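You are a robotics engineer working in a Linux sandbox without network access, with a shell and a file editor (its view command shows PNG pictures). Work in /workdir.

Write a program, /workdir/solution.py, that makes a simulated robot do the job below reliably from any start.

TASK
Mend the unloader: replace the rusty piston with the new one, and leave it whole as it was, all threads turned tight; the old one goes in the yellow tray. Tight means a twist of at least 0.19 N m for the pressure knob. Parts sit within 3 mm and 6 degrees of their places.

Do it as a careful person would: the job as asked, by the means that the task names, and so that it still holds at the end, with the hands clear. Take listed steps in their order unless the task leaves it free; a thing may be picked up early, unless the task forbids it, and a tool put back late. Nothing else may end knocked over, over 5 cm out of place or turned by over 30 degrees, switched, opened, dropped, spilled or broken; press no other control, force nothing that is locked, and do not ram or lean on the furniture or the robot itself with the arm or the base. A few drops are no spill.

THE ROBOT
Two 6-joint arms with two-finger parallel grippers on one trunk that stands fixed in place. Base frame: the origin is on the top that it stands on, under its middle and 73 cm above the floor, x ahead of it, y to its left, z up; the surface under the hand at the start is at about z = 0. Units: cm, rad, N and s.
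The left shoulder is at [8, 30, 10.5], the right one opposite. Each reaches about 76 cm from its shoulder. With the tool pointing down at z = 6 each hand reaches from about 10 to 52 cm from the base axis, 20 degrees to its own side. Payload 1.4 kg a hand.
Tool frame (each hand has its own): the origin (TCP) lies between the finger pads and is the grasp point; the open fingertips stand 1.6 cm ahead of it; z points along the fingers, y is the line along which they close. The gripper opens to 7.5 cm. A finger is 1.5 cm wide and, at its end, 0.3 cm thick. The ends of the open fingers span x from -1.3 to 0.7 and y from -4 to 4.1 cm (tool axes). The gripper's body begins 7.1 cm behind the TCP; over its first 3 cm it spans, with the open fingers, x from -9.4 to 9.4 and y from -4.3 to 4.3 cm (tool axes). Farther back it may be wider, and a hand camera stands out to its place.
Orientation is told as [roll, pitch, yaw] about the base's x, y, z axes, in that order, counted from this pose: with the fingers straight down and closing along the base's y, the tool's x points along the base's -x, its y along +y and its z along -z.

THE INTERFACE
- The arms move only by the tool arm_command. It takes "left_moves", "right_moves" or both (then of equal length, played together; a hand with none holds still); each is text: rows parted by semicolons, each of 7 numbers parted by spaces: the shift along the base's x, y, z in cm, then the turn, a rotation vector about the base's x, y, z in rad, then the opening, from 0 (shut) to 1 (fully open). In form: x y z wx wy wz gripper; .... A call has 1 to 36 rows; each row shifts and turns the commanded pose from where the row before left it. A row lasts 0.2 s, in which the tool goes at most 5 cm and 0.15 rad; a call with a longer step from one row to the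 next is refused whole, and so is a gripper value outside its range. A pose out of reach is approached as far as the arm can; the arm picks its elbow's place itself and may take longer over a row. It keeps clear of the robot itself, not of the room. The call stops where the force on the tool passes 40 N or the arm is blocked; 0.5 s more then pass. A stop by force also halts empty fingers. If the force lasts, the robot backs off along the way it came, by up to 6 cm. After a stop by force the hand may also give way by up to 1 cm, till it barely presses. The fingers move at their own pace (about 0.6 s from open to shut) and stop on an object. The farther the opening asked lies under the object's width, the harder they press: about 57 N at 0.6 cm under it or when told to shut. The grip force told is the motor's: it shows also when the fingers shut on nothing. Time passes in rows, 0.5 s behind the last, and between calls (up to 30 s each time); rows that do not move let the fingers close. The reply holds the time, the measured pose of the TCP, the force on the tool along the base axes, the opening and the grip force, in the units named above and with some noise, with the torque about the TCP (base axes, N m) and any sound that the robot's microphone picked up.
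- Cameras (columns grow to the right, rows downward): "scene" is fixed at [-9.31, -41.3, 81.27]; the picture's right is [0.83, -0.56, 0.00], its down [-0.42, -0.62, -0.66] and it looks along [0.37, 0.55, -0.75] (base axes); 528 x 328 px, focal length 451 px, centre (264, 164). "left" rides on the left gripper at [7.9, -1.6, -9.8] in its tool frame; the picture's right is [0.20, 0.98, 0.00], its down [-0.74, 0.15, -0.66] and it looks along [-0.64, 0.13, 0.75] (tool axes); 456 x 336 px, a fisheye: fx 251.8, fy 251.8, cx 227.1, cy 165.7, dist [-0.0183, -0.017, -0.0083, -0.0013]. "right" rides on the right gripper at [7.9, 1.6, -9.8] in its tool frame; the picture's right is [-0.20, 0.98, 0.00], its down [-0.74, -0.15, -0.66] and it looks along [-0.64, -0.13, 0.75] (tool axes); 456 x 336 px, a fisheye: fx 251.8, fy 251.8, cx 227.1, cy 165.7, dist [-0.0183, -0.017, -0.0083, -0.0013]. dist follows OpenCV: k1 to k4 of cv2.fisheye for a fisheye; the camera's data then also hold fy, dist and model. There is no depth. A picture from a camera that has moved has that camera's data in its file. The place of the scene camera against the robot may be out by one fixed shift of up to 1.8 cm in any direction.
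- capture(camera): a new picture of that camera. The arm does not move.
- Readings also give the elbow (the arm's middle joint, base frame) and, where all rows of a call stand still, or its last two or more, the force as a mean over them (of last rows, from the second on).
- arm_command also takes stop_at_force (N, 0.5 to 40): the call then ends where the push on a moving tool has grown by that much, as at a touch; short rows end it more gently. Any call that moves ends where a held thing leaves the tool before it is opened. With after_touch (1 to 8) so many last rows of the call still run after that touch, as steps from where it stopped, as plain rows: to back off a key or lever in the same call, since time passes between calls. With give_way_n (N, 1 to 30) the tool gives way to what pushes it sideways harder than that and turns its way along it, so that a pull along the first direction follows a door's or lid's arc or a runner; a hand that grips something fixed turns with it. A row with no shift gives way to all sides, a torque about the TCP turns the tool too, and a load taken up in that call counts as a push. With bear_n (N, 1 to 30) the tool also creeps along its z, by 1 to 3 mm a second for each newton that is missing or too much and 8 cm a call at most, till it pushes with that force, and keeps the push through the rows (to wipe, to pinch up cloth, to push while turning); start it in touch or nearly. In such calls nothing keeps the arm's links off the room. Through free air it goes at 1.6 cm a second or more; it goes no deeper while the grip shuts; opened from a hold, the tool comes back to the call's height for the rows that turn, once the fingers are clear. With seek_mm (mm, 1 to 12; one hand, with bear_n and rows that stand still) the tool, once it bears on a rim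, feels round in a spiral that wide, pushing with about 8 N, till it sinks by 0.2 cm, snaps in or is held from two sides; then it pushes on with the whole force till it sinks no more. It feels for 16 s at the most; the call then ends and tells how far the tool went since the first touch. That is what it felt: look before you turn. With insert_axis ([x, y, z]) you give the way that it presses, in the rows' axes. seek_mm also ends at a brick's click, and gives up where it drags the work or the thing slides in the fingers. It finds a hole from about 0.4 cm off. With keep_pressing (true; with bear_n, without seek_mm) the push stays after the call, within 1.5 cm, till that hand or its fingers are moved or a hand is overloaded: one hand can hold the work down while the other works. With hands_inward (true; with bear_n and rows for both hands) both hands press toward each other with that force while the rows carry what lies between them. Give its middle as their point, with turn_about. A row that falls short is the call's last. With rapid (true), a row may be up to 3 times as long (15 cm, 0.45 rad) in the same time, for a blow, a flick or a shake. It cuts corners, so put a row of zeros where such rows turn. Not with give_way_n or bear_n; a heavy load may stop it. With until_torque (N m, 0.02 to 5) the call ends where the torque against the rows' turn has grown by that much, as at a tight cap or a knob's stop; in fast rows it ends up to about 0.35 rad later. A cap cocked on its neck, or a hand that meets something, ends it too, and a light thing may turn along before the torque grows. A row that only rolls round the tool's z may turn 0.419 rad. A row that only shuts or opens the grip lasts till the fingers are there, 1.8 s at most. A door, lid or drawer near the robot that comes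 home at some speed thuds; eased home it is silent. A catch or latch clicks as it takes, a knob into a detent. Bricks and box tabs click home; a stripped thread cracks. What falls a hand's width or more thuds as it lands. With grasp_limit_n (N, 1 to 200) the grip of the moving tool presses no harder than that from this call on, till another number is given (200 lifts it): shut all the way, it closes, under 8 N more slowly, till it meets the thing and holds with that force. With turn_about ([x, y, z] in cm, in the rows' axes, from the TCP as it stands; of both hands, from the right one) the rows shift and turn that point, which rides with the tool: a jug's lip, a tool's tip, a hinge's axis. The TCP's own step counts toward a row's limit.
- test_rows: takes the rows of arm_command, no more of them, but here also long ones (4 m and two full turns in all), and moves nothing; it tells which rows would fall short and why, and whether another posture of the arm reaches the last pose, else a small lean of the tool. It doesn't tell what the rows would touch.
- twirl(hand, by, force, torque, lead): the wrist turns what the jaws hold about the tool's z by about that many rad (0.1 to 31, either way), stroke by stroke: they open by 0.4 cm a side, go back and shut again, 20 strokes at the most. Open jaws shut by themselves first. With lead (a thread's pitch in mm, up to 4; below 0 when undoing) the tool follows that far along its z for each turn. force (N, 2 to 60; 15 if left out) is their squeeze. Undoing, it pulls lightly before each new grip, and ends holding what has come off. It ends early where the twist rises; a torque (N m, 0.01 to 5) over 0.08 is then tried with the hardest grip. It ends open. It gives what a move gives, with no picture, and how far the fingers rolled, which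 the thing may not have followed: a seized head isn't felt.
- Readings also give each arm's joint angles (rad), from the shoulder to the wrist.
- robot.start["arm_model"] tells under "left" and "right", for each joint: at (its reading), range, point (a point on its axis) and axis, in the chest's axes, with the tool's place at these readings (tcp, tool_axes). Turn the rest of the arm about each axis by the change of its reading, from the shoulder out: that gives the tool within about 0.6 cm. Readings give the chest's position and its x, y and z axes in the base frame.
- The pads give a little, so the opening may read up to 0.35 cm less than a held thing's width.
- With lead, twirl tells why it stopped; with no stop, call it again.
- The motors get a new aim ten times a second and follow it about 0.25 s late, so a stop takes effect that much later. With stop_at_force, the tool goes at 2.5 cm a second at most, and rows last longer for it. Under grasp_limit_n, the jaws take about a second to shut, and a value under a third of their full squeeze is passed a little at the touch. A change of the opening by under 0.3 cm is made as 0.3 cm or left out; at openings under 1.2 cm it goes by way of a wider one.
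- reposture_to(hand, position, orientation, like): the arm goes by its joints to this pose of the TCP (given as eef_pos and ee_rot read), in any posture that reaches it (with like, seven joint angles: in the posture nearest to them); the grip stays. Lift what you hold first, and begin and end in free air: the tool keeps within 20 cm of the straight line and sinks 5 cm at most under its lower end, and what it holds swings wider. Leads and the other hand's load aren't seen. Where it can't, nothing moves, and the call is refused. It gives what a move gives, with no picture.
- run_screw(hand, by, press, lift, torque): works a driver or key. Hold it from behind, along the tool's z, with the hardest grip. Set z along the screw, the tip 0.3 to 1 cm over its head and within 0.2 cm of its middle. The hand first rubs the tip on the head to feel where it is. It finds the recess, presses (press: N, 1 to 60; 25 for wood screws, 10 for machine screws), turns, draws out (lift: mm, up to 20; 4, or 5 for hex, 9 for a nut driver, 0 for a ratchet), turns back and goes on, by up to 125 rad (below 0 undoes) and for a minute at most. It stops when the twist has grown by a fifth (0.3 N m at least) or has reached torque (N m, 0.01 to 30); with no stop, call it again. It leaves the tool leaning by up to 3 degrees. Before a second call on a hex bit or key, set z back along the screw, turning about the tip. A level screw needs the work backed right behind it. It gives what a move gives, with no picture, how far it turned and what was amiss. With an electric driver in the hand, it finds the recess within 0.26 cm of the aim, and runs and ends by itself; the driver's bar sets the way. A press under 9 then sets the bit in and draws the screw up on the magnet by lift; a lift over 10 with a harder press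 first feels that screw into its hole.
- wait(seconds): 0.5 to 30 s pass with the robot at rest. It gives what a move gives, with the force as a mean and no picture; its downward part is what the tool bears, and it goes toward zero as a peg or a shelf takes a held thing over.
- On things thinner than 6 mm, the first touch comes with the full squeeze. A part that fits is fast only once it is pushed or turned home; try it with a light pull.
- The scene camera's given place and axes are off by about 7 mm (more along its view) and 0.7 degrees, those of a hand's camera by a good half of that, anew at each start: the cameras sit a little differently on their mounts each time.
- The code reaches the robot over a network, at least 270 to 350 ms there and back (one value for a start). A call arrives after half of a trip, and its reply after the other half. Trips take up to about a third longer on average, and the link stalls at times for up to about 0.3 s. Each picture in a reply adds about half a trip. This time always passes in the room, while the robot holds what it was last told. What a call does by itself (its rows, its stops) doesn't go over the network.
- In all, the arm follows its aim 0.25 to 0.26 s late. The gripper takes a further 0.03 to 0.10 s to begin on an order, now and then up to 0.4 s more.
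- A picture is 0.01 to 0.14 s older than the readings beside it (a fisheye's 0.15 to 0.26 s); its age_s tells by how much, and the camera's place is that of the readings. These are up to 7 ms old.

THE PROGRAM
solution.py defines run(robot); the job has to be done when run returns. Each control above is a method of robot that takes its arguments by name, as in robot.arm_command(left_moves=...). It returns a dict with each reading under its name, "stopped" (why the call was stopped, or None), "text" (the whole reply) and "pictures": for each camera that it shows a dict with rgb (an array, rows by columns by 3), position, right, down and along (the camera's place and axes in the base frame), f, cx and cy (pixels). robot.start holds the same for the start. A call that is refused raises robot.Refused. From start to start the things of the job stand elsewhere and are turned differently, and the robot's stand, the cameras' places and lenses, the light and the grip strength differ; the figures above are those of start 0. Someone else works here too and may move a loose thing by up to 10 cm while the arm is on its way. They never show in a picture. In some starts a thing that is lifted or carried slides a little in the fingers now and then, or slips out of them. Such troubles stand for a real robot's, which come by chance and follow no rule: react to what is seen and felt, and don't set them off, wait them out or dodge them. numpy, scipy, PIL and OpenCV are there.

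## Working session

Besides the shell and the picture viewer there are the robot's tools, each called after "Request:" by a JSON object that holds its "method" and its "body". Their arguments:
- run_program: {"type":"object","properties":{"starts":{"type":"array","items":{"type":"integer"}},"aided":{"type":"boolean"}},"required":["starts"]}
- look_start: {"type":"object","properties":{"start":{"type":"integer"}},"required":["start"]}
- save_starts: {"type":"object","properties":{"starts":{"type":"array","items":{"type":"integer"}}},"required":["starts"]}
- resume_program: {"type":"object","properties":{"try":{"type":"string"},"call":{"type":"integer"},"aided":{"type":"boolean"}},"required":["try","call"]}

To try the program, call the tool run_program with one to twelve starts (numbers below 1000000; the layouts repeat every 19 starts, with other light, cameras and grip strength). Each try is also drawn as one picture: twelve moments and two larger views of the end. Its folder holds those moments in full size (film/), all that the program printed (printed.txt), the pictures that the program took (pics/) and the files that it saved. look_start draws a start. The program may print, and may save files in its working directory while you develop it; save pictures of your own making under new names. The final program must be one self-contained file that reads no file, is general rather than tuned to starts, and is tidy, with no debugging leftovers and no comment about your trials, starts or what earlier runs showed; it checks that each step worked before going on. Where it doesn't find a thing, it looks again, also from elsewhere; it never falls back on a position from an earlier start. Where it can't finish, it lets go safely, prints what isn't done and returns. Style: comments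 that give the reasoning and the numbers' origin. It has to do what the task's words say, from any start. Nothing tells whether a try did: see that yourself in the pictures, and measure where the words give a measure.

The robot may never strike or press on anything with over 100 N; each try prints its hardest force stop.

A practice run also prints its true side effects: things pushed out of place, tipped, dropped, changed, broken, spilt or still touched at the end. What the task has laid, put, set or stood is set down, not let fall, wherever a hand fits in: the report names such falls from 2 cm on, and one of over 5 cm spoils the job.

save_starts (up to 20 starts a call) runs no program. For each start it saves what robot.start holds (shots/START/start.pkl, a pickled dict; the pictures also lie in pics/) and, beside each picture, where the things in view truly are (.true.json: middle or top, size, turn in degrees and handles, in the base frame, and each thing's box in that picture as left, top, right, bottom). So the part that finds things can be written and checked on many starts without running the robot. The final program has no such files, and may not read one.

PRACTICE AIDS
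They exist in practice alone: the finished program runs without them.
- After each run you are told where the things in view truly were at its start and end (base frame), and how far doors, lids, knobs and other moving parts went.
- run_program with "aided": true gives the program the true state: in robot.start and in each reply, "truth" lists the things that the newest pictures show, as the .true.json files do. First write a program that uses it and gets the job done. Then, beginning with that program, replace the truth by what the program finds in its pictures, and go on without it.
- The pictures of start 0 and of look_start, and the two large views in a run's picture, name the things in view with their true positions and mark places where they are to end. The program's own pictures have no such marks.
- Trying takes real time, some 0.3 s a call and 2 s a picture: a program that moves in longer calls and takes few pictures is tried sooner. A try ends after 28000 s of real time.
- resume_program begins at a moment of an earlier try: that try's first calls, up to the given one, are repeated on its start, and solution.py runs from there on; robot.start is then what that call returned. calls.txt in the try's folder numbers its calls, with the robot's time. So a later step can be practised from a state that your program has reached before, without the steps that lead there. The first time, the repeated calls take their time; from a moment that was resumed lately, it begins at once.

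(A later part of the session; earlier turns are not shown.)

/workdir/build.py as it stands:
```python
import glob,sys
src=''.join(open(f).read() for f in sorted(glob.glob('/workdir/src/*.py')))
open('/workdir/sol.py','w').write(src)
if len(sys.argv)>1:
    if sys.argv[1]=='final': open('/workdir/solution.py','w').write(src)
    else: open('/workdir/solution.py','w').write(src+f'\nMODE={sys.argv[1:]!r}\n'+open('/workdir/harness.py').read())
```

```bash
cd /workdir && python build.py final && python -m pyflakes solution.py 2>&1 | head; awk 'length>120' solution.py | wc -l; wc -l solution.py; cat harness.py | head -120
```

```text
python3.13: No module named pyflakes
0
2041 solution.py

# ======================= practice harness (never part of the final file) =======================
import pickle as _pk, contextlib as _cl, traceback as _tb, time as _tm, json as _js
np.set_printoptions(suppress=True,precision=2,linewidth=200)
_NAMES={'knob':'pressure knob','spring':'blue spring','guide':'piston guide','rusty piston':'rusty piston','new piston':'new piston'}
class _H: log=[]; truth={}; seen={}; job=None; t=0; valve=None; views=[]; n=0
class _Proxy:
    def __init__(s,r,replay=None):
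        s.r=r; s.Refused=getattr(r,'Refused',Exception); s.replay=replay or []; s.start=s.replay.pop(0)[2] if replay else r.start
        _H.log.append(('start',{},s.start)); s.note(s.start)
    def note(s,o):
        if o.get('truth') is not None and o.get('pictures'):
            _H.seen={t['name']:t for t in o['truth'] if not(t['name']=='leaflet' and abs(t['centre'][1])>25)}; _H.truth.update(_H.seen)
            if _H.valve is None and 'pressure knob' in _H.seen: _H.valve=at(_H.seen['pressure knob']['centre'],0)
    def __getattr__(s,name):
        def call(**kw):
            o=s.replay.pop(0)[2] if s.replay else getattr(s.r,name)(**kw)
            _H.n+=1; _H.log.append((name,kw,o)); s.note(o); _H.t=o.get('time',_H.t)
            if name=='arm_command':
                k='left' if 'left_moves' in kw else 'right'; rows=kw[k+'_moves'].split(';')
                a=_H.job and [a for a in _H.job.arms if a.side==k][0]
                extra=[x for x in o if 'out of reach' in x or 'sound' in x or 'heard' in x or 'microphone' in x]
                print(f'   #{_H.n} t{o["time"]} {k[0]} n{len(rows)} {o[k+"_eef_pos"]} {o[k+"_ee_rot"]} F{o[k+"_force"]} Tz{o[k+"_wrist_torque"][2]} op{o[k+"_opening"]}',('!! '+str(o['stopped'])) if o['stopped'] else '',('!! '+str([(x,o[x]) for x in extra])) if extra else '')
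            return o
        return call
def _to_world(p): return np.array(p,float)-_H.valve+_H.job.bench.valve.foot
def _true(part,seen=True):
    t=(_H.seen if seen else _H.truth).get(_NAMES[part.name])
    return None if t is None else (_to_world(t['centre']),t['tilt'])
_HH={'new piston':2.2,'rusty piston':2.2,'spring':1.6,'guide':1.05,'knob':3.}
def _mid(p,s): return s.foot+_HH[p.name]*s.axis
def _wrap(cls,name,after=None):
    f=getattr(cls,name)
    def g(*a,**k):
        nm=' '.join(getattr(x,'name',getattr(x,'side',x)) for x in a[1:] if isinstance(x,(Part,Arm,str)))
        if after is None: print(f'> {name} {nm} #{_H.n} t{_H.t}')
        r=f(*a,**k)
        if after: after(r,*a)
        return r
    setattr(cls,name,g)
def _after_look(v,job,*a):
    v.index=_H.n; arm=a[0] if a else None
    _H.views.append(dict(n=_H.n,eye=v.eye.copy(),axes=v.axes.copy(),mount=v.mount,opening=v.opening,side=arm and arm.side,tool=arm and arm.tool(),
        load=arm and arm.load and (arm.load.sections,arm.load.foot,arm.load.axis),
        parts=[(p.name,p.place,p.solid and (p.solid.foot,p.solid.axis)) for p in job.parts],
        bench=job.bench and dict(valve=(job.bench.valve.foot,job.bench.valve.yaw),tray=job.bench.tray and tuple(job.bench.tray),leaflet=tuple(job.bench.leaflet))))
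    if arm is not None and arm.load is not None and _H.valve is not None:
        p=[p for p in job.parts if p.place=='hand'][0]; t=_true(p)
        if t: print(f'  HELD {p.name} #{_H.n} true-believed (tool axes)',(t[0]-_mid(p,arm.held()))@arm.tool()[1],'tilt',t[1],'believed',round(np.degrees(arm.held().tilt),1))
def _after_valve(v,job,arm):
    d=_H.views[-1]; print('  VALVEFIX',v.eye-d['eye']); d['eye']=v.eye.copy(); d['tool']=arm.tool()
def _after_cal(r,job,arm): print('  CAL',arm.side,len(arm.sightings),'of',len(r),'dq',np.degrees(arm.offsets),'shift',arm.shift,'mount',arm.mount[0]-arm.told_mount[0])
def _after_survey(r,job):
    b=job.bench; print('  BENCH valve',b.valve.foot,round(b.valve.yaw,2),'main',job.main.side,'leaflet',b.leaflet.point,b.leaflet.normal,'tray',b.tray and (b.tray.centre,round(np.degrees(b.tray.yaw))))
    if _H.valve is not None:
        L=_H.truth.get('leaflet'); T=_H.truth.get('scrap')
        if L: n=heading(np.radians(L['yaw']+90)); print('  LEAFLET err',round((b.leaflet.point-(_to_world(L['centre'])-9.65*n))@n,1),L['yaw']+90,round(np.degrees(np.arcsin(b.leaflet.normal[1]))))
        if T and b.tray: print('  TRAY err',(b.tray.centre-_to_world(T['top']))[:2],(np.degrees(b.tray.yaw)-T['yaw']+90)%180-90)
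for _n in 'bring take_from_valve take_from_bench park scrap insert unscrew screw_on lower_in wiggle survey rest recover locate locate_tray withdraw make_room restore'.split(): _wrap(Job,_n)
def _after_resight(r,job,view,part,*a):
    t=_true(part) if _H.valve is not None else None
    print('  PART',part.name,f'#{_H.n}',(t[0]-_mid(part,part.solid)) if t else '[0 0 0] unseen','tilt',t and t[1],'believed',round(np.degrees(part.solid.tilt)),'same' if r is True or r is np.True_ else 'CHANGED','at',part.solid.middle)
def _after_locate(r,job,part,*a):
    if r: _after_resight(True,job,None,part)
_wrap(Job,'resight',_after_resight); _wrap(Job,'locate',_after_locate)
_wrap(Job,'look',_after_look); _wrap(Job,'scene',_after_look); _wrap(Job,'look_at_valve',_after_valve); _wrap(Job,'calibrate',_after_cal); _wrap(Job,'survey',_after_survey)
def _log(name,fmt):
    f=globals()[name]
    def g(*a,**k):
        r=f(*a,**k); m=fmt(r,*a,**k)
        if m: print('  '+m)
        return r
    globals()[name]=g
_log('plan_grasp',lambda r,b,arms,p,s,direct=False: None if direct else f'GRASP {p.name} '+('None' if r is None else f'{r.arm.side} spin {wrapped(r.yaw-r.arm.bearing(s.middle)):.2f} pitch {r.pitch} op {r.opening:.1f}'))
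_log('parking_pose',lambda r,b,arm,p,arms: f'SPOT {p.name} {r and (r.point,round(r.spin,2))} pitch {arm.pitch:.2f}')
_log('find_load',lambda r,v,p,s,ax: length(r.middle-s.middle)>.33 and f'SLID {p.name} #{_H.n} {(r.middle-s.middle)@ax}')
_log('find_in_valve',lambda r,v,p,b,*a: f'INVALVE {p.name} #{_H.n} {r[0]:.2f} {r[1] and r[1].foot-b.valve.foot}')
_log('find_part',lambda r,v,p,b,near,radius,**k: (r[1] is not None or 'fallen' not in k) and f'FOUND {p.name} #{_H.n} r{radius} {r[0]:.2f} {r[1] and (r[1].middle,round(np.degrees(r[1].tilt)))}')
# deliberate drops: drop=<part>:<goal>:<tilt>
_travel=Job.travel
import os as _os
_START=int(_os.getcwd().split('start')[-1]) if 'start' in _os.getcwd() else -1
for _m in list(MODE):
    if _m.startswith(f'{_START}:'): MODE+=['drop='+x for x in _m.split(':',1)[1].split(',')]
def _t(job,arm,goal):
    _travel(job,arm,goal)
    for m in list(MODE):
        if m.startswith('drop=') and arm.load is not None:
            name,g,tilt=m[5:].split(':'); part,goal_=job.steps[0]
            if part.name.split()[0]==name and g==goal_:
                MODE.remove(m); print('  DROP',m); rng=np.random.default_rng(_H.n); pose=arm.pose()
                if float(tilt):
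                    if g=='valve': pose=pose._replace(point=pose.point+7*unit(at(arm.base,0)-at(pose.point,0))); job.straight(arm,pose,2.5)
                    for _ in range(30):
                        yaw=rng.uniform(-1.6,1.6); p=Pose(at(pose.point,5 if g=='valve' else 4),yaw,-float(tilt)*rng.choice([-1,1])*heading(arm.bearing(pose.point)+yaw+np.pi/2))
                        if arm.slack(p)>.05 and job.bench.clearance(arm.skin(p,7))>.8 and route(job.bench,arm,p): _travel(job,arm,p); break
                place=arm.held().middle; arm.empty(); arm.set_grip(part.opening); raise Lost(place)
Job.travel=_t
_bring=Job.bring
def _b(job,part,goal):
    _bring(job,part,goal)
    m=f'drop={part.name.split()[0]}:steal:0'
    if goal=='valve' and m in MODE:
        MODE.remove(m); print('  DROP',m); seated=part.solid; _bring(job,part,'bench'); part.place,part.solid='valve',seated
Job.bring=_b
_init=Job.__init__
def _i(s,r): _H.job=None; _init(s,r); _H.job=s
Job.__init__=_i
_run=run
def run(robot):
    replay=None
    for m in MODE:
        if m.startswith('replay='): f,n=m[7:].split(':'); replay=_pk.load(open(f'/workdir/{f}/log.pkl','rb'))['log'][:int(n)+1]
    with open('out.txt','w',buffering=1) as h, _cl.redirect_stdout(h):
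        t0=_tm.process_time()
        try: _run(_Proxy(robot,replay)); print('END')
        except Exception: print('CRASH',_tb.format_exc())
        finally:
            print('cpu',round(_tm.process_time()-t0),'t',_H.t,'calls',_H.n)
            _pk.dump(dict(log=_H.log,views=_H.views,valve=_H.valve),open('log.pkl','wb'))
```

Request:
{"method": "run_program", "body": {"starts": [100,101,102,103,104,105,106,107,108,109,110,111], "aided": false}}

```text
start 100: the program ran to its end; ended at 565 s after 346 calls; force stops 0; side effects: none; picture: runs/038_start100/film.png
truly, at the start (base frame, cm): new piston middle [23.0, 24.1, 2.2], turned -2.0 degrees; pressure knob middle [19.5, 12.0, 7.4], turned -90.0 degrees; scrap top [17.2, -4.7, 0.4], turned -97.0 degrees; green spray tip middle [27.3, 41.5, 2.1], turned -90.0 degrees; leaflet middle [48.0, -37.0, 13.3], turned -90.0 degrees; red spray tip middle [22.9, 41.5, 2.1], turned -90.0 degrees; rotor middle [23.5, -26.0, 1.9], turned -90.0 degrees; leaflet middle [38.5, 13.0, 13.3], turned -91.0 degrees; black spray tip middle [18.5, 41.5, 2.1], turned -90.0 degrees; nozzle cone middle [20.5, -18.0, 3.4], turned -90.0 degrees; white spray tip middle [14.1, 41.5, 2.1], turned -90.0 degrees; nozzle inlet body middle [20.5, -37.0, 2.2], turned -90.0 degrees; yellow tray middle [17.2, -4.7, 1.1], turned -97.0 degrees; hour meter middle [8.5, 49.0, 1.3], turned -102.0 degrees; control panel middle [22.0, 61.5, 2.3], turned -90.0 degrees; leaflet middle [47.9, 61.5, 13.3], turned -90.0 degrees
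truly, at the end (base frame, cm): pressure knob middle [19.5, 12.0, 7.4], turned 109.0 degrees; rusty piston middle [17.3, -5.4, 2.6], turned -42.0 degrees; scrap top [17.2, -4.7, 0.4], turned -97.0 degrees; nozzle inlet body middle [20.5, -37.0, 2.2], turned -90.0 degrees; red spray tip middle [22.9, 41.5, 2.1], turned -90.0 degrees; black spray tip middle [18.5, 41.5, 2.1], turned -90.0 degrees; rotor middle [23.5, -26.0, 1.9], turned -90.0 degrees; green spray tip middle [27.3, 41.5, 2.1], turned -90.0 degrees; white spray tip middle [14.1, 41.5, 2.1], turned -90.0 degrees; gauze filter middle [14.5, -26.0, 1.3], turned -90.0 degrees; nozzle cone middle [20.5, -18.0, 3.4], turned -90.0 degrees; hour meter middle [8.5, 49.0, 1.3], turned -102.0 degrees; leaflet middle [38.5, 13.0, 13.3], turned -91.0 degrees; leaflet middle [48.0, -37.0, 13.3], turned -90.0 degrees; pressure gauge middle [8.3, 57.0, 1.4], turned -65.0 degrees; control panel middle [22.0, 61.5, 2.3], turned -90.0 degrees

start 101: the program ran to its end; ended at 597 s after 381 calls; force stops 0; side effects: none; picture: runs/038_start101/film.png
truly, at the start (base frame, cm): new piston middle [19.8, 8.7, 2.2], turned 161.0 degrees; pressure knob middle [29.5, -3.0, 7.4], turned -90.0 degrees; scrap top [15.1, -5.1, 0.4], turned -130.0 degrees; green spray tip middle [37.3, 26.5, 2.1], turned -90.0 degrees; red spray tip middle [32.9, 26.5, 2.1], turned -90.0 degrees; nozzle cone middle [30.5, -33.0, 3.4], turned -90.0 degrees; black spray tip middle [28.5, 26.5, 2.1], turned -90.0 degrees; rotor middle [33.5, -41.0, 1.9], turned -90.0 degrees; white spray tip middle [24.1, 26.5, 2.1], turned -90.0 degrees; control panel middle [32.0, 46.5, 2.3], turned -90.0 degrees; gauze filter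 middle [24.5, -41.0, 1.3], turned -90.0 degrees; yellow spray tip middle [19.7, 26.5, 2.1], turned -90.0 degrees; hour meter middle [18.5, 34.0, 1.3], turned -102.0 degrees; leaflet middle [57.9, 46.5, 13.3], turned -90.0 degrees; nozzle inlet body middle [30.5, -52.0, 2.2], turned -90.0 degrees; pressure gauge middle [18.3, 42.0, 1.4], turned -65.0 degrees
truly, at the end (base frame, cm): new piston middle [29.5, -3.0, 5.2], turned 139.0 degrees; pressure knob middle [29.5, -3.0, 7.4], turned 75.0 degrees; rusty piston middle [14.8, -5.5, 2.6], turned -155.0 degrees; scrap top [15.1, -5.1, 0.4], turned -130.0 degrees; hour meter middle [18.5, 34.0, 1.3], turned -102.0 degrees; yellow spray tip middle [19.7, 26.5, 2.1], turned -90.0 degrees; white spray tip middle [24.1, 26.5, 2.1], turned -90.0 degrees; nozzle cone middle [30.5, -33.0, 3.4], turned -90.0 degrees; pressure gauge middle [18.3, 42.0, 1.4], turned -65.0 degrees; black spray tip middle [28.5, 26.5, 2.1], turned -90.0 degrees; gauze filter middle [24.5, -41.0, 1.3], turned -90.0 degrees; red spray tip middle [32.9, 26.5, 2.1], turned -90.0 degrees; rotor middle [33.5, -41.0, 1.9], turned -90.0 degrees; soap knob middle [18.8, 48.9, 0.9], turned -130.0 degrees; control panel middle [32.0, 46.5, 2.3], turned -90.0 degrees; green spray tip middle [37.3, 26.5, 2.1], turned -90.0 degrees

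start 102: the program ran to its end; ended at 575 s after 360 calls; force stops 0; side effects: none; picture: runs/038_start102/film.png
truly, at the start (base frame, cm): new piston middle [28.5, 26.9, 2.2], turned -143.0 degrees; pressure knob middle [29.5, 12.0, 7.4], turned -90.0 degrees; scrap top [38.0, 17.6, 0.4], turned 14.0 degrees; rotor middle [33.5, -26.0, 1.9], turned -90.0 degrees; green spray tip middle [37.3, 41.5, 2.1], turned -90.0 degrees; nozzle inlet body middle [30.5, -37.0, 2.2], turned -90.0 degrees; yellow tray middle [38.0, 17.6, 1.1], turned 14.0 degrees; red spray tip middle [32.9, 41.5, 2.1], turned -90.0 degrees; nozzle cone middle [30.5, -18.0, 3.4], turned -90.0 degrees; black spray tip middle [28.5, 41.5, 2.1], turned -90.0 degrees; gauze filter middle [24.5, -26.0, 1.3], turned -90.0 degrees; leaflet middle [57.9, -37.0, 13.3], turned -90.0 degrees; white spray tip middle [24.1, 41.5, 2.1], turned -90.0 degrees; leaflet middle [56.2, 14.5, 13.3], turned -90.0 degrees; yellow spray tip middle [19.7, 41.5, 2.1], turned -90.0 degrees; hour meter middle [18.5, 49.0, 1.3], turned -102.0 degrees
truly, at the end (base frame, cm): pressure knob middle [29.5, 12.0, 7.4], turned 88.0 degrees; rusty piston middle [39.0, 17.3, 2.6], turned -47.0 degrees; scrap top [38.0, 17.6, 0.4], turned 14.0 degrees; yellow spray tip middle [19.7, 41.5, 2.1], turned -90.0 degrees; white spray tip middle [24.1, 41.5, 2.1], turned -90.0 degrees; gauze filter middle [24.5, -26.0, 1.3], turned -90.0 degrees; nozzle inlet body middle [30.5, -37.0, 2.2], turned -90.0 degrees; black spray tip middle [28.5, 41.5, 2.1], turned -90.0 degrees; red spray tip middle [32.9, 41.5, 2.1], turned -90.0 degrees; rotor middle [33.5, -26.0, 1.9], turned -90.0 degrees; nozzle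 cone middle [30.5, -18.0, 3.4], turned -90.0 degrees; hour meter middle [18.5, 49.0, 1.3], turned -102.0 degrees; green spray tip middle [37.3, 41.5, 2.1], turned -90.0 degrees; yellow tray middle [38.0, 17.6, 1.1], turned 14.0 degrees; pressure gauge middle [18.3, 57.0, 1.4], turned -65.0 degrees; control panel middle [32.0, 61.5, 2.3], turned -90.0 degrees

start 103: the program ran to its end; ended at 860 s after 583 calls; force stops 0; side effects: none; picture: runs/038_start103/film.png
truly, at the start (base frame, cm): new piston middle [37.0, -9.5, 2.2], turned 72.0 degrees; pressure knob middle [29.5, -3.0, 7.4], turned -90.0 degrees; scrap top [20.1, -16.1, 0.4], turned -68.0 degrees; green spray tip middle [37.3, 26.5, 2.1], turned -90.0 degrees; red spray tip middle [32.9, 26.5, 2.1], turned -90.0 degrees; nozzle cone middle [30.5, -33.0, 3.4], turned -90.0 degrees; black spray tip middle [28.5, 26.5, 2.1], turned -90.0 degrees; rotor middle [33.5, -41.0, 1.9], turned -90.0 degrees; white spray tip middle [24.1, 26.5, 2.1], turned -90.0 degrees; control panel middle [32.0, 46.5, 2.3], turned -90.0 degrees; gauze filter middle [24.5, -41.0, 1.3], turned -90.0 degrees; leaflet middle [57.9, 46.5, 13.3], turned -90.0 degrees; nozzle inlet body middle [30.5, -52.0, 2.2], turned -90.0 degrees; yellow tray middle [20.1, -16.1, 1.1], turned -68.0 degrees; pressure gauge middle [18.3, 42.0, 1.4], turned -65.0 degrees; leaflet middle [57.9, -52.0, 13.3], turned -90.0 degrees
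truly, at the end (base frame, cm): new piston middle [29.5, -3.0, 5.2], turned -6.0 degrees; pressure knob middle [29.5, -3.0, 7.4], turned 87.0 degrees; rusty piston middle [20.2, -16.5, 2.6], turned -95.0 degrees; scrap top [20.1, -16.1, 0.4], turned -68.0 degrees; nozzle cone middle [30.5, -33.0, 3.4], turned -90.0 degrees; gauze filter middle [24.5, -41.0, 1.3], turned -90.0 degrees; rotor middle [33.5, -41.0, 1.9], turned -90.0 degrees; yellow tray middle [20.1, -16.1, 1.1], turned -68.0 degrees; nozzle inlet body middle [30.5, -52.0, 2.2], turned -90.0 degrees; leaflet middle [57.9, 46.5, 13.3], turned -90.0 degrees; leaflet middle [57.9, -52.0, 13.3], turned -90.0 degrees; leaflet middle [51.1, -3.2, 13.3], turned -87.0 degrees

start 104: the program ran to its end; ended at 588 s after 353 calls; force stops 0; side effects: none; picture: runs/038_start104/film.png
truly, at the start (base frame, cm): new piston middle [30.1, 21.5, 2.2], turned -157.0 degrees; pressure knob middle [29.5, 7.0, 7.4], turned -90.0 degrees; scrap top [19.4, -1.7, 0.4], turned -155.0 degrees; rotor middle [33.5, -31.0, 1.9], turned -90.0 degrees; black spray tip middle [28.5, 36.5, 2.1], turned -90.0 degrees; red spray tip middle [32.9, 36.5, 2.1], turned -90.0 degrees; white spray tip middle [24.1, 36.5, 2.1], turned -90.0 degrees; green spray tip middle [37.3, 36.5, 2.1], turned -90.0 degrees; nozzle cone middle [30.5, -23.0, 3.4], turned -90.0 degrees; yellow spray tip middle [19.7, 36.5, 2.1], turned -90.0 degrees; nozzle inlet body middle [30.5, -42.0, 2.2], turned -90.0 degrees; gauze filter middle [24.5, -31.0, 1.3], turned -90.0 degrees; leaflet middle [57.9, -42.0, 13.3], turned -90.0 degrees; hour meter middle [18.5, 44.0, 1.3], turned -102.0 degrees; pressure gauge middle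 [18.3, 52.0, 1.4], turned -65.0 degrees; control panel middle [32.0, 56.5, 2.3], turned -90.0 degrees
truly, at the end (base frame, cm): pressure knob middle [29.5, 7.0, 7.4], turned -160.0 degrees; rusty piston middle [19.6, -2.0, 2.6], turned -113.0 degrees; scrap top [19.4, -1.7, 0.4], turned -155.0 degrees; yellow spray tip middle [19.7, 36.5, 2.1], turned -90.0 degrees; white spray tip middle [24.1, 36.5, 2.1], turned -90.0 degrees; gauze filter middle [24.5, -31.0, 1.3], turned -90.0 degrees; black spray tip middle [28.5, 36.5, 2.1], turned -90.0 degrees; red spray tip middle [32.9, 36.5, 2.1], turned -90.0 degrees; hour meter middle [18.5, 44.0, 1.3], turned -102.0 degrees; nozzle cone middle [30.5, -23.0, 3.4], turned -90.0 degrees; rotor middle [33.5, -31.0, 1.9], turned -90.0 degrees; nozzle inlet body middle [30.5, -42.0, 2.2], turned -90.0 degrees; green spray tip middle [37.3, 36.5, 2.1], turned -90.0 degrees; pressure gauge middle [18.3, 52.0, 1.4], turned -65.0 degrees; control panel middle [32.0, 56.5, 2.3], turned -90.0 degrees; soap knob middle [18.8, 58.9, 0.9], turned -130.0 degrees

start 105: the program ran to its end; ended at 632 s after 393 calls; force stops 0; side effects: none; picture: runs/038_start105/film.png
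truly, at the start (base frame, cm): new piston middle [40.1, -10.4, 2.2], turned 129.0 degrees; pressure knob middle [34.5, 2.0, 7.4], turned -90.0 degrees; scrap top [20.7, 13.9, 0.4], turned 5.0 degrees; red spray tip middle [37.9, 31.5, 2.1], turned -90.0 degrees; green spray tip middle [42.3, 31.5, 2.1], turned -90.0 degrees; nozzle cone middle [35.5, -28.0, 3.4], turned -90.0 degrees; black spray tip middle [33.5, 31.5, 2.1], turned -90.0 degrees; rotor middle [38.5, -36.0, 1.9], turned -90.0 degrees; white spray tip middle [29.1, 31.5, 2.1], turned -90.0 degrees; gauze filter middle [29.5, -36.0, 1.3], turned -90.0 degrees; yellow spray tip middle [24.7, 31.5, 2.1], turned -90.0 degrees; nozzle inlet body middle [35.5, -47.0, 2.2], turned -90.0 degrees; hour meter middle [23.5, 39.0, 1.3], turned -102.0 degrees; control panel middle [37.0, 51.5, 2.3], turned -90.0 degrees; pressure gauge middle [23.3, 47.0, 1.4], turned -65.0 degrees; yellow tray middle [20.7, 13.9, 1.1], turned 5.0 degrees
truly, at the end (base frame, cm): pressure knob middle [34.5, 2.0, 7.4], turned 58.0 degrees; rusty piston middle [20.7, 14.2, 2.6], turned -78.0 degrees; scrap top [20.7, 13.9, 0.4], turned 5.0 degrees; yellow spray tip middle [24.7, 31.5, 2.1], turned -90.0 degrees; white spray tip middle [29.1, 31.5, 2.1], turned -90.0 degrees; hour meter middle [23.5, 39.0, 1.3], turned -102.0 degrees; gauze filter middle [29.5, -36.0, 1.3], turned -90.0 degrees; black spray tip middle [33.5, 31.5, 2.1], turned -90.0 degrees; nozzle cone middle [35.5, -28.0, 3.4], turned -90.0 degrees; pressure gauge middle [23.3, 47.0, 1.4], turned -65.0 degrees; red spray tip middle [37.9, 31.5, 2.1], turned -90.0 degrees; rotor middle [38.5, -36.0, 1.9], turned -90.0 degrees; nozzle inlet body middle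 [35.5, -47.0, 2.2], turned -90.0 degrees; green spray tip middle [42.3, 31.5, 2.1], turned -90.0 degrees; yellow tray middle [20.7, 13.9, 1.1], turned 5.0 degrees; soap knob middle [23.8, 53.9, 0.9], turned -130.0 degrees

start 106: the program ran to its end; ended at 558 s after 351 calls; force stops 0; side effects: none; picture: runs/038_start106/film.png
truly, at the start (base frame, cm): new piston middle [10.4, 17.2, 2.2], turned -50.0 degrees; pressure knob middle [24.5, 12.0, 7.4], turned -90.0 degrees; scrap top [20.9, -4.9, 0.4], turned -92.0 degrees; leaflet middle [52.9, -37.0, 13.3], turned -90.0 degrees; rotor middle [28.5, -26.0, 1.9], turned -90.0 degrees; green spray tip middle [32.3, 41.5, 2.1], turned -90.0 degrees; red spray tip middle [27.9, 41.5, 2.1], turned -90.0 degrees; nozzle inlet body middle [25.5, -37.0, 2.2], turned -90.0 degrees; nozzle cone middle [25.5, -18.0, 3.4], turned -90.0 degrees; leaflet middle [48.7, 11.0, 13.3], turned -98.0 degrees; black spray tip middle [23.5, 41.5, 2.1], turned -90.0 degrees; white spray tip middle [19.1, 41.5, 2.1], turned -90.0 degrees; yellow tray middle [20.9, -4.9, 1.1], turned -92.0 degrees; hour meter middle [13.5, 49.0, 1.3], turned -102.0 degrees; leaflet middle [52.9, 61.5, 13.3], turned -90.0 degrees; control panel middle [27.0, 61.5, 2.3], turned -90.0 degrees
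truly, at the end (base frame, cm): pressure knob middle [24.5, 12.0, 7.4], turned 90.0 degrees; rusty piston middle [21.1, -5.7, 2.6], turned -138.0 degrees; scrap top [20.9, -4.9, 0.4], turned -92.0 degrees; nozzle inlet body middle [25.5, -37.0, 2.2], turned -90.0 degrees; black spray tip middle [23.5, 41.5, 2.1], turned -90.0 degrees; gauze filter middle [19.5, -26.0, 1.3], turned -90.0 degrees; white spray tip middle [19.1, 41.5, 2.1], turned -90.0 degrees; red spray tip middle [27.9, 41.5, 2.1], turned -90.0 degrees; rotor middle [28.5, -26.0, 1.9], turned -90.0 degrees; yellow spray tip middle [14.7, 41.5, 2.1], turned -90.0 degrees; green spray tip middle [32.3, 41.5, 2.1], turned -90.0 degrees; nozzle cone middle [25.5, -18.0, 3.4], turned -90.0 degrees; hour meter middle [13.5, 49.0, 1.3], turned -102.0 degrees; pressure gauge middle [13.3, 57.0, 1.4], turned -65.0 degrees; yellow tray middle [20.9, -4.9, 1.1], turned -92.0 degrees; control panel middle [27.0, 61.5, 2.3], turned -90.0 degrees

start 107: the program ran to its end; ended at 600 s after 363 calls; force stops 0; side effects: none; picture: runs/038_start107/film.png
truly, at the start (base frame, cm): new piston middle [29.2, 4.3, 2.2], turned 32.0 degrees; pressure knob middle [34.5, 2.0, 7.4], turned -90.0 degrees; scrap top [26.9, -11.2, 0.4], turned -87.0 degrees; red spray tip middle [37.9, 31.5, 2.1], turned -90.0 degrees; green spray tip middle [42.3, 31.5, 2.1], turned -90.0 degrees; nozzle cone middle [35.5, -28.0, 3.4], turned -90.0 degrees; black spray tip middle [33.5, 31.5, 2.1], turned -90.0 degrees; rotor middle [38.5, -36.0, 1.9], turned -90.0 degrees; white spray tip middle [29.1, 31.5, 2.1], turned -90.0 degrees; gauze filter middle [29.5, -36.0, 1.3], turned -90.0 degrees;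 yellow spray tip middle [24.7, 31.5, 2.1], turned -90.0 degrees; nozzle inlet body middle [35.5, -47.0, 2.2], turned -90.0 degrees; hour meter middle [23.5, 39.0, 1.3], turned -102.0 degrees; control panel middle [37.0, 51.5, 2.3], turned -90.0 degrees; yellow tray middle [26.9, -11.2, 1.1], turned -87.0 degrees; pressure gauge middle [23.3, 47.0, 1.4], turned -65.0 degrees
truly, at the end (base frame, cm): pressure knob middle [34.5, 2.0, 7.4], turned 55.0 degrees; rusty piston middle [27.1, -11.6, 2.6], turned -160.0 degrees; scrap top [27.0, -11.2, 0.4], turned -87.0 degrees; yellow spray tip middle [24.7, 31.5, 2.1], turned -90.0 degrees; hour meter middle [23.5, 39.0, 1.3], turned -102.0 degrees; white spray tip middle [29.1, 31.5, 2.1], turned -90.0 degrees; gauze filter middle [29.5, -36.0, 1.3], turned -90.0 degrees; black spray tip middle [33.5, 31.5, 2.1], turned -90.0 degrees; nozzle cone middle [35.5, -28.0, 3.4], turned -90.0 degrees; red spray tip middle [37.9, 31.5, 2.1], turned -90.0 degrees; rotor middle [38.5, -36.0, 1.9], turned -90.0 degrees; nozzle inlet body middle [35.5, -47.0, 2.2], turned -90.0 degrees; green spray tip middle [42.3, 31.5, 2.1], turned -90.0 degrees; yellow tray middle [27.0, -11.2, 1.1], turned -87.0 degrees; control panel middle [37.0, 51.5, 2.3], turned -90.0 degrees; leaflet middle [62.9, -47.0, 13.3], turned -90.0 degrees

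start 108: the program ran to its end; ended at 617 s after 407 calls; force stops 0; side effects: none; picture: runs/038_start108/film.png
truly, at the start (base frame, cm): new piston middle [25.6, 7.2, 2.2], turned 10.0 degrees; pressure knob middle [29.5, -3.0, 7.4], turned -90.0 degrees; scrap top [26.5, -16.8, 0.4], turned -89.0 degrees; green spray tip middle [37.3, 26.5, 2.1], turned -90.0 degrees; red spray tip middle [32.9, 26.5, 2.1], turned -90.0 degrees; nozzle cone middle [30.5, -33.0, 3.4], turned -90.0 degrees; black spray tip middle [28.5, 26.5, 2.1], turned -90.0 degrees; rotor middle [33.5, -41.0, 1.9], turned -90.0 degrees; white spray tip middle [24.1, 26.5, 2.1], turned -90.0 degrees; control panel middle [32.0, 46.5, 2.3], turned -90.0 degrees; yellow tray middle [26.5, -16.8, 1.1], turned -89.0 degrees; gauze filter middle [24.5, -41.0, 1.3], turned -90.0 degrees; yellow spray tip middle [19.7, 26.5, 2.1], turned -90.0 degrees; hour meter middle [18.5, 34.0, 1.3], turned -102.0 degrees; leaflet middle [57.9, 46.5, 13.3], turned -90.0 degrees; nozzle inlet body middle [30.5, -52.0, 2.2], turned -90.0 degrees
truly, at the end (base frame, cm): new piston middle [29.5, -3.0, 5.2], turned -2.0 degrees; pressure knob middle [29.5, -3.0, 7.4], turned 82.0 degrees; rusty piston middle [26.5, -16.8, 2.6], turned -106.0 degrees; scrap top [26.5, -16.8, 0.4], turned -89.0 degrees; yellow spray tip middle [19.7, 26.5, 2.1], turned -90.0 degrees; white spray tip middle [24.1, 26.5, 2.1], turned -90.0 degrees; hour meter middle [18.5, 34.0, 1.3], turned -102.0 degrees; nozzle cone middle [30.5, -33.0, 3.4], turned -90.0 degrees; black spray tip middle [28.5, 26.5, 2.1], turned -90.0 degrees; gauze filter middle [24.5, -41.0, 1.3], turned -90.0 degrees; pressure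 gauge middle [18.3, 42.0, 1.4], turned -65.0 degrees; red spray tip middle [32.9, 26.5, 2.1], turned -90.0 degrees; rotor middle [33.5, -41.0, 1.9], turned -90.0 degrees; green spray tip middle [37.3, 26.5, 2.1], turned -90.0 degrees; control panel middle [32.0, 46.5, 2.3], turned -90.0 degrees; soap knob middle [18.8, 48.9, 0.9], turned -130.0 degrees

start 109: the program ran to its end; ended at 573 s after 364 calls; force stops 0; side effects: none; picture: runs/038_start109/film.png
truly, at the start (base frame, cm): new piston middle [29.7, 26.5, 2.2], turned -135.0 degrees; pressure knob middle [34.5, 12.0, 7.4], turned -90.0 degrees; scrap top [35.1, -5.6, 0.4], turned -123.0 degrees; rotor middle [38.5, -26.0, 1.9], turned -90.0 degrees; nozzle inlet body middle [35.5, -37.0, 2.2], turned -90.0 degrees; red spray tip middle [37.9, 41.5, 2.1], turned -90.0 degrees; green spray tip middle [42.3, 41.5, 2.1], turned -90.0 degrees; nozzle cone middle [35.5, -18.0, 3.4], turned -90.0 degrees; gauze filter middle [29.5, -26.0, 1.3], turned -90.0 degrees; black spray tip middle [33.5, 41.5, 2.1], turned -90.0 degrees; white spray tip middle [29.1, 41.5, 2.1], turned -90.0 degrees; yellow spray tip middle [24.7, 41.5, 2.1], turned -90.0 degrees; leaflet middle [62.9, -37.0, 13.3], turned -90.0 degrees; leaflet middle [57.8, 9.6, 13.3], turned -98.0 degrees; yellow tray middle [35.1, -5.6, 1.1], turned -123.0 degrees; hour meter middle [23.5, 49.0, 1.3], turned -102.0 degrees
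truly, at the end (base frame, cm): pressure knob middle [34.5, 12.0, 7.4], turned -173.0 degrees; rusty piston middle [35.5, -5.5, 2.6], turned -91.0 degrees; scrap top [35.1, -5.6, 0.4], turned -123.0 degrees; yellow spray tip middle [24.7, 41.5, 2.1], turned -90.0 degrees; white spray tip middle [29.1, 41.5, 2.1], turned -90.0 degrees; gauze filter middle [29.5, -26.0, 1.3], turned -90.0 degrees; black spray tip middle [33.5, 41.5, 2.1], turned -90.0 degrees; nozzle inlet body middle [35.5, -37.0, 2.2], turned -90.0 degrees; hour meter middle [23.5, 49.0, 1.3], turned -102.0 degrees; red spray tip middle [37.9, 41.5, 2.1], turned -90.0 degrees; nozzle cone middle [35.5, -18.0, 3.4], turned -90.0 degrees; green spray tip middle [42.3, 41.5, 2.1], turned -90.0 degrees; pressure gauge middle [23.3, 57.0, 1.4], turned -65.0 degrees; soap knob middle [23.8, 63.9, 0.9], turned -130.0 degrees; yellow tray middle [35.1, -5.6, 1.1], turned -123.0 degrees; control panel middle [37.0, 61.5, 2.3], turned -90.0 degrees

start 110: the program ran to its end; ended at 601 s after 369 calls; force stops 0; side effects: none; picture: runs/038_start110/film.png
truly, at the start (base frame, cm): new piston middle [16.4, 16.7, 2.2], turned 120.0 degrees; pressure knob middle [24.5, -3.0, 7.4], turned -90.0 degrees; scrap top [23.7, -20.6, 0.4], turned -68.0 degrees; green spray tip middle [32.3, 26.5, 2.1], turned -90.0 degrees; red spray tip middle [27.9, 26.5, 2.1], turned -90.0 degrees; nozzle cone middle [25.5, -33.0, 3.4], turned -90.0 degrees; black spray tip middle [23.5, 26.5, 2.1], turned -90.0 degrees; rotor middle [28.5, -41.0, 1.9], turned -90.0 degrees; leaflet middle [52.9, 46.5, 13.3], turned -90.0 degrees; yellow tray middle [23.7, -20.6, 1.1], turned -68.0 degrees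; control panel middle [27.0, 46.5, 2.3], turned -90.0 degrees; leaflet middle [50.5, -7.3, 13.3], turned -91.0 degrees; gauze filter middle [19.5, -41.0, 1.3], turned -90.0 degrees; leaflet middle [52.9, -52.0, 13.3], turned -90.0 degrees; nozzle inlet body middle [25.5, -52.0, 2.2], turned -90.0 degrees; hour meter middle [13.5, 34.0, 1.3], turned -102.0 degrees
truly, at the end (base frame, cm): new piston middle [24.5, -3.0, 5.2], turned 99.0 degrees; pressure knob middle [24.5, -3.0, 7.4], turned 106.0 degrees; rusty piston middle [23.7, -20.8, 2.6], turned -35.0 degrees; scrap top [23.7, -20.6, 0.4], turned -68.0 degrees; nozzle cone middle [25.5, -33.0, 3.4], turned -90.0 degrees; black spray tip middle [23.5, 26.5, 2.1], turned -90.0 degrees; red spray tip middle [27.9, 26.5, 2.1], turned -90.0 degrees; hour meter middle [13.5, 34.0, 1.3], turned -102.0 degrees; gauze filter middle [19.5, -41.0, 1.3], turned -90.0 degrees; rotor middle [28.5, -41.0, 1.9], turned -90.0 degrees; green spray tip middle [32.3, 26.5, 2.1], turned -90.0 degrees; pressure gauge middle [13.3, 42.0, 1.4], turned -65.0 degrees; yellow tray middle [23.7, -20.6, 1.1], turned -68.0 degrees; control panel middle [27.0, 46.5, 2.3], turned -90.0 degrees; soap knob middle [13.8, 48.9, 0.9], turned -130.0 degrees; nozzle inlet body middle [25.5, -52.0, 2.2], turned -90.0 degrees

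start 111: the program ran to its end; ended at 615 s after 411 calls; force stops 0; side effects: none; picture: runs/038_start111/film.png
truly, at the start (base frame, cm): new piston middle [22.2, 11.9, 2.2], turned -51.0 degrees; pressure knob middle [29.5, -3.0, 7.4], turned -90.0 degrees; scrap top [18.5, -10.3, 0.4], turned -78.0 degrees; green spray tip middle [37.3, 26.5, 2.1], turned -90.0 degrees; red spray tip middle [32.9, 26.5, 2.1], turned -90.0 degrees; nozzle cone middle [30.5, -33.0, 3.4], turned -90.0 degrees; black spray tip middle [28.5, 26.5, 2.1], turned -90.0 degrees; rotor middle [33.5, -41.0, 1.9], turned -90.0 degrees; white spray tip middle [24.1, 26.5, 2.1], turned -90.0 degrees; control panel middle [32.0, 46.5, 2.3], turned -90.0 degrees; gauze filter middle [24.5, -41.0, 1.3], turned -90.0 degrees; yellow spray tip middle [19.7, 26.5, 2.1], turned -90.0 degrees; hour meter middle [18.5, 34.0, 1.3], turned -102.0 degrees; leaflet middle [57.9, 46.5, 13.3], turned -90.0 degrees; nozzle inlet body middle [30.5, -52.0, 2.2], turned -90.0 degrees; pressure gauge middle [18.3, 42.0, 1.4], turned -65.0 degrees
truly, at the end (base frame, cm): new piston middle [29.5, -3.0, 5.2], turned -67.0 degrees; pressure knob middle [29.5, -3.0, 7.4], turned 66.0 degrees; rusty piston middle [18.7, -10.7, 2.6], turned -81.0 degrees; scrap top [18.5, -10.3, 0.4], turned -78.0 degrees; yellow spray tip middle [19.7, 26.5, 2.1], turned -90.0 degrees; hour meter middle [18.5, 34.0, 1.3], turned -102.0 degrees; white spray tip middle [24.1, 26.5, 2.1], turned -90.0 degrees; nozzle cone middle [30.5, -33.0, 3.4], turned -90.0 degrees; black spray tip middle [28.5, 26.5, 2.1], turned -90.0 degrees; gauze filter middle [24.5, -41.0, 1.3], turned -90.0 degrees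; pressure gauge middle [18.3, 42.0, 1.4], turned -65.0 degrees; red spray tip middle [32.9, 26.5, 2.1], turned -90.0 degrees; rotor middle [33.5, -41.0, 1.9], turned -90.0 degrees; green spray tip middle [37.3, 26.5, 2.1], turned -90.0 degrees; control panel middle [32.0, 46.5, 2.3], turned -90.0 degrees; nozzle inlet body middle [30.5, -52.0, 2.2], turned -90.0 degrees
```

```bash
cd /workdir; cp solution.py final_038.py; for d in runs/038_start*; do echo "== $d"; cat $d/printed.txt | head -5; done; ls runs/038_start103; tail -30 runs/038_start103/calls.txt | cut -c1-220
```

```text
== runs/038_start100
== runs/038_start101
== runs/038_start102
== runs/038_start103
== runs/038_start104
== runs/038_start105
== runs/038_start106
== runs/038_start107
== runs/038_start108
== runs/038_start109
== runs/038_start110
== runs/038_start111
calls.txt
film
film.png
pics
printed.txt
solution.py
554 817.0 s arm_command
555 818.2 s arm_command
556 821.9 s arm_command
557 823.8 s arm_command
558 825.4 s arm_command
559 826.6 s arm_command
560 827.8 s arm_command
561 829.0 s arm_command
562 830.2 s arm_command
563 831.5 s arm_command
564 832.7 s arm_command
565 833.9 s arm_command
566 835.1 s arm_command
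567 836.3 s arm_command
568 837.6 s arm_command
569 838.8 s arm_command
570 840.0 s arm_command
571 841.2 s arm_command
572 842.4 s arm_command
573 843.6 s arm_command
574 844.8 s arm_command
575 846.0 s arm_command
576 847.3 s arm_command
577 848.5 s arm_command
578 849.7 s arm_command
579 850.9 s arm_command
580 852.1 s arm_command
581 854.3 s arm_command
582 854.7 s capture
583 860.2 s arm_command
```

View /workdir/runs/038_start103/film.png

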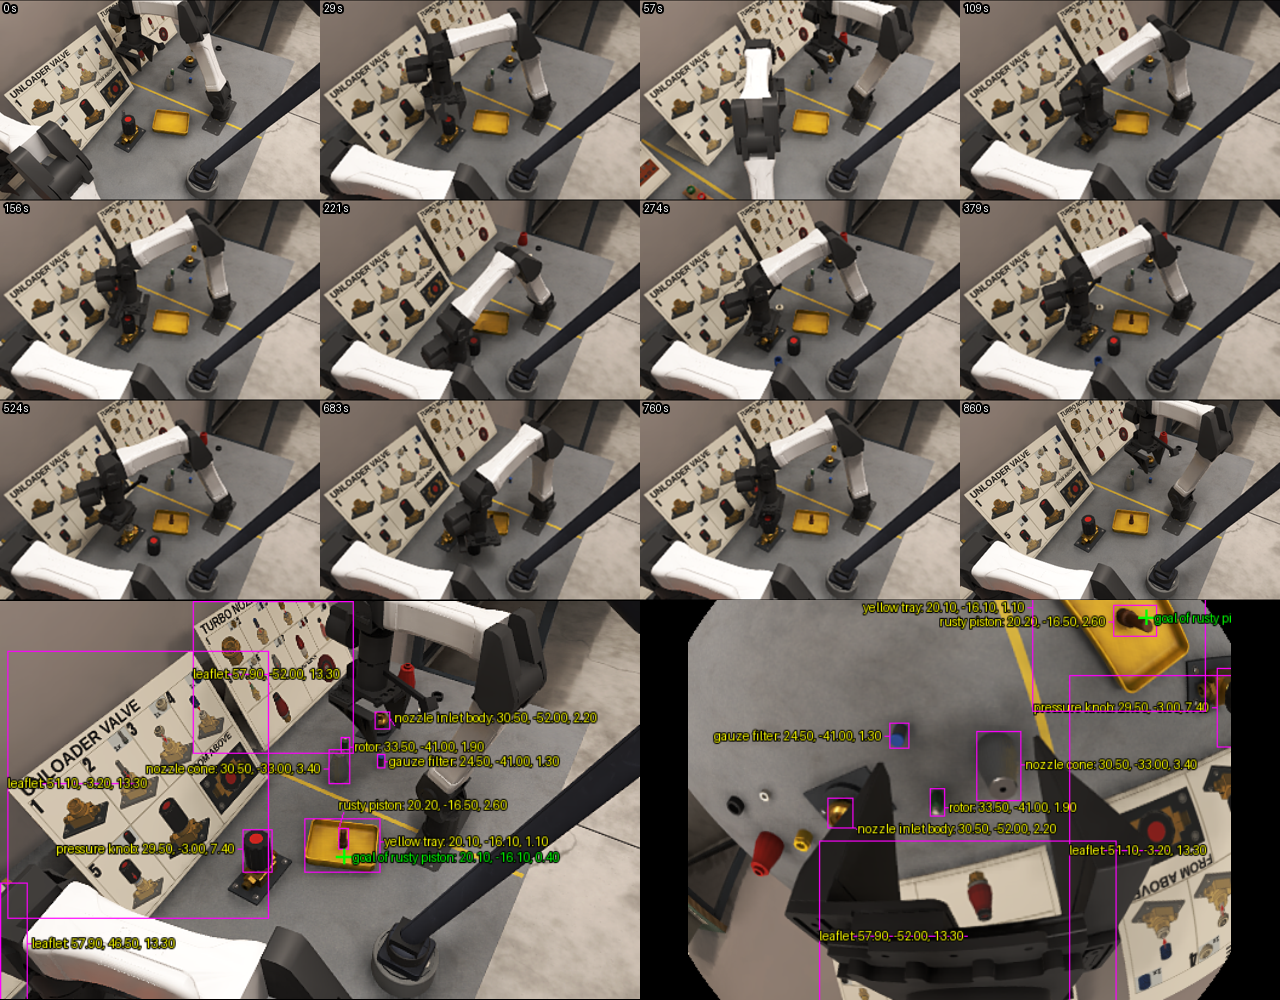

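```bash
cd /workdir && ls runs/038_start103/pics | grep png | wc -l; grep capture runs/038_start103/calls.txt | awk '{printf "%s:%s ", $1,$2}'; echo; ls runs/038_start103/pics | grep png | tr '\n' ' ' | cut -c1-600; cat mont.py
```

```text
96
1:0.2 4:4.7 7:10.0 10:14.2 13:18.4 16:23.9 19:29.5 22:33.8 26:44.0 29:48.0 32:52.2 35:57.8 38:63.3 41:67.4 44:84.6 87:179.7 95:186.8 103:197.2 106:201.5 108:203.6 116:212.2 124:218.8 132:229.2 135:233.1 138:235.8 144:243.8 152:250.4 161:262.1 164:266.4 166:268.3 174:277.8 177:282.5 186:293.6 189:298.0 191:303.9 194:307.2 199:312.6 202:317.2 204:319.5 210:325.2 221:342.1 227:347.8 240:366.9 246:372.6 265:397.9 273:408.1 276:411.1 278:414.4 281:417.9 285:422.3 288:427.6 290:430.0 294:433.5 310:452.4 313:456.8 315:460.2 318:463.6 323:469.6 326:474.6 328:476.4 331:479.0 352:504.6 355:508.4 357:511.4 359:513.8 364:519.8 367:524.6 369:526.5 374:531.3 390:556.0 393:560.2 395:563.0 399:568.1 406:576.4 408:581.5 410:584.0 414:587.7 427:610.5 432:615.0 445:637.6 449:641.2 470:671.4 479:682.9 482:686.1 484:688.9 487:692.7 492:698.5 494:703.4 496:705.9 502:711.7 516:735.4 521:740.1 582:854.7 
000_left.png 000_right.png 000_scene.png 001_scene.png 004_scene.png 008_right.png 011_right.png 015_right.png 019_right.png 023_right.png 026_right.png 032_left.png 035_left.png 039_left.png 043_left.png 047_left.png 050_left.png 054_right.png 109_right.png 118_right.png 127_right.png 130_right.png 132_right.png 141_right.png 149_right.png 158_right.png 161_right.png 165_right.png 171_right.png 180_right.png 190_right.png 193_right.png 195_right.png 204_right.png 207_right.png 217_right.png 220_right.png 223_right.png 226_right.png 231_right.png 234_right.png 236_right.png 243_right.png 255_r
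import sys,glob,cv2,numpy as np
def mont(files,out,cols=3,scale=1.0,crop=None):
    ims=[]
    for f in files:
        im=cv2.imread(f)
        if crop: im=im[crop[1]:crop[3],crop[0]:crop[2]]
        im=cv2.resize(im,None,fx=scale,fy=scale,interpolation=cv2.INTER_CUBIC if scale>1 else cv2.INTER_AREA)
        cv2.putText(im,f.split('/')[-1][:-4],(3,12),0,.45,(0,255,0),1); ims.append(im)
    h=max(i.shape[0] for i in ims); w=max(i.shape[1] for i in ims)
    ims=[cv2.copyMakeBorder(i,0,h-i.shape[0],0,w-i.shape[1],0) for i in ims]
    while len(ims)%cols: ims.append(np.zeros_like(ims[0]))
    cv2.imwrite(out,np.vstack([np.hstack(ims[i:i+cols]) for i in range(0,len(ims),cols)]))
if __name__=='__main__':
    import argparse
    p=argparse.ArgumentParser(); p.add_argument('files',nargs='+'); p.add_argument('-c',type=int,default=3); p.add_argument('-s',type=float,default=1); p.add_argument('-o',default='/workdir/v/a.png'); p.add_argument('--crop',type=int,nargs=4)
    a=p.parse_args(); mont(a.files,a.o,a.c,a.s,a.crop)
```

```bash
cd /workdir && ls runs/038_start103/pics/*.png | sort | sed -n '48,83p' > /tmp/l.txt; python mont.py $(cat /tmp/l.txt) -c 6 -s 0.55
```

```text
(no output)
```

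View /workdir/v/a.png

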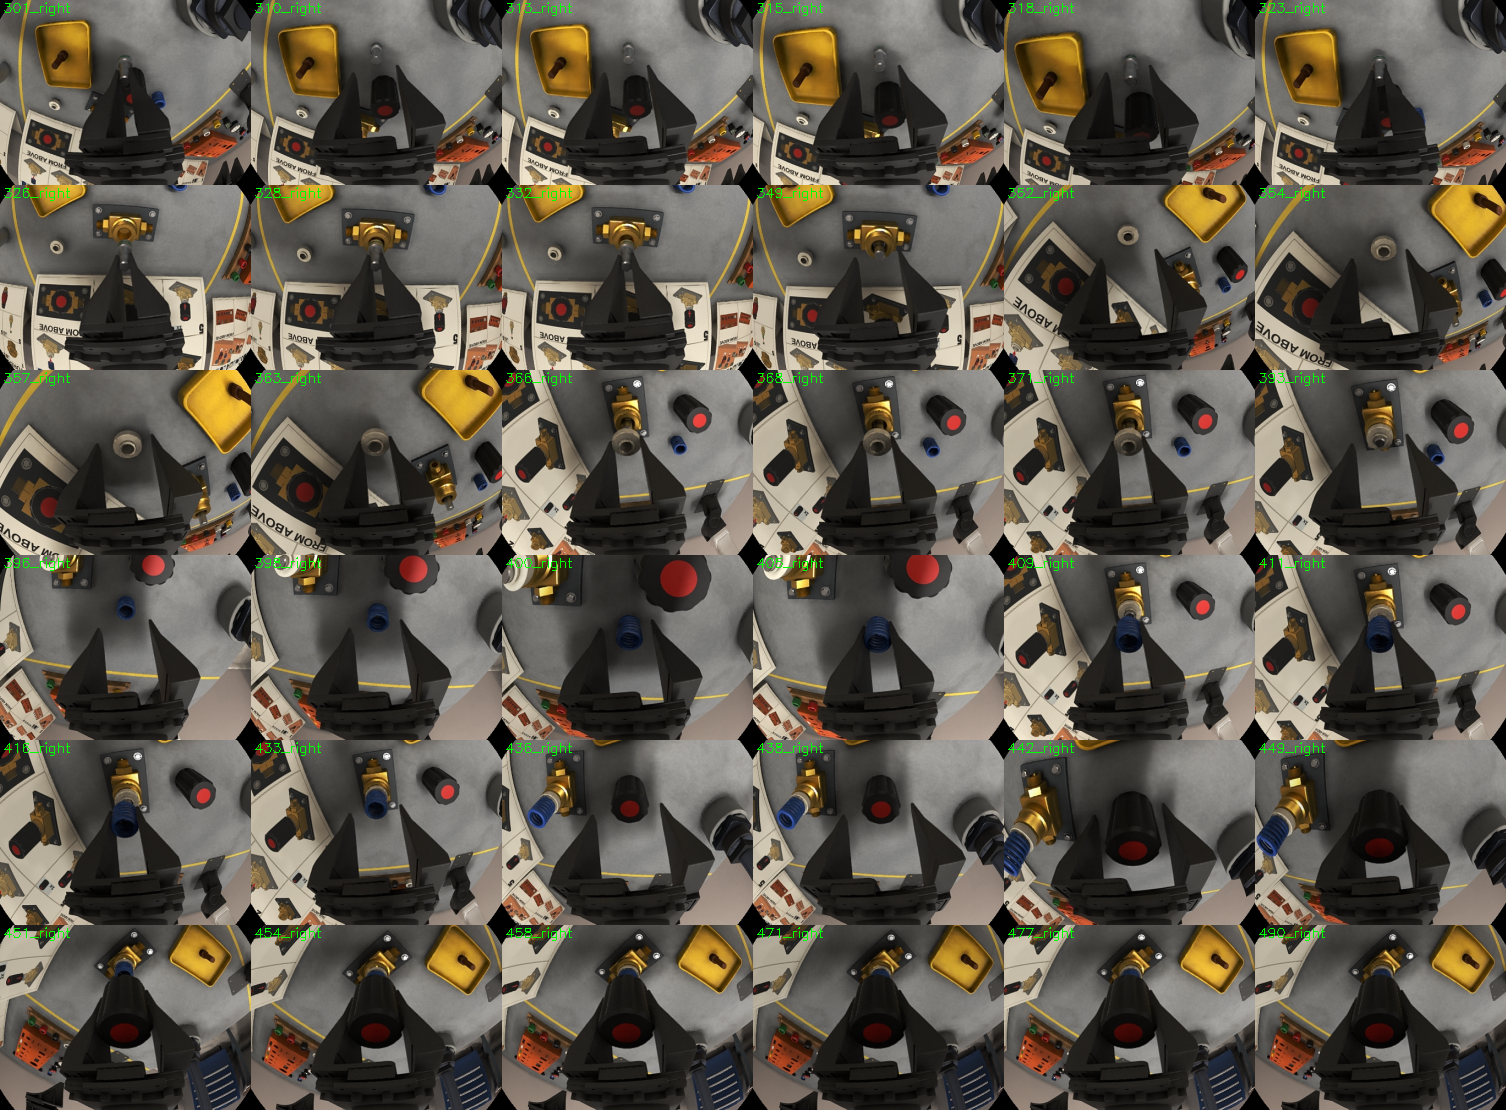

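```bash
cd /workdir && cat ed.py && grep -n "Lost" src/*.py harness.py t57.py
```

```text
def sub(name,*pairs):
    p='/workdir/src/'+name if not name.startswith('/') else name; s=open(p).read()
    for a,b in zip(pairs[::2],pairs[1::2]):
        assert s.count(a)==1,(s.count(a),a)
        s=s.replace(a,b)
    open(p,'w').write(s)
src/10_basics.py:33:class Lost(Exception):
src/40_arm.py:253:                raise Lost(place)
src/60_job.py:61:            except Lost as loss:
src/60_job.py:74:        arm, troubles = self.out, (Failed, Lost, self.robot.Refused)
src/60_job.py:309:                raise Lost(known.middle)
src/60_job.py:320:            raise Lost(part.solid.middle)
harness.py:97:                place=arm.held().middle; arm.empty(); arm.set_grip(part.opening); raise Lost(place)
```

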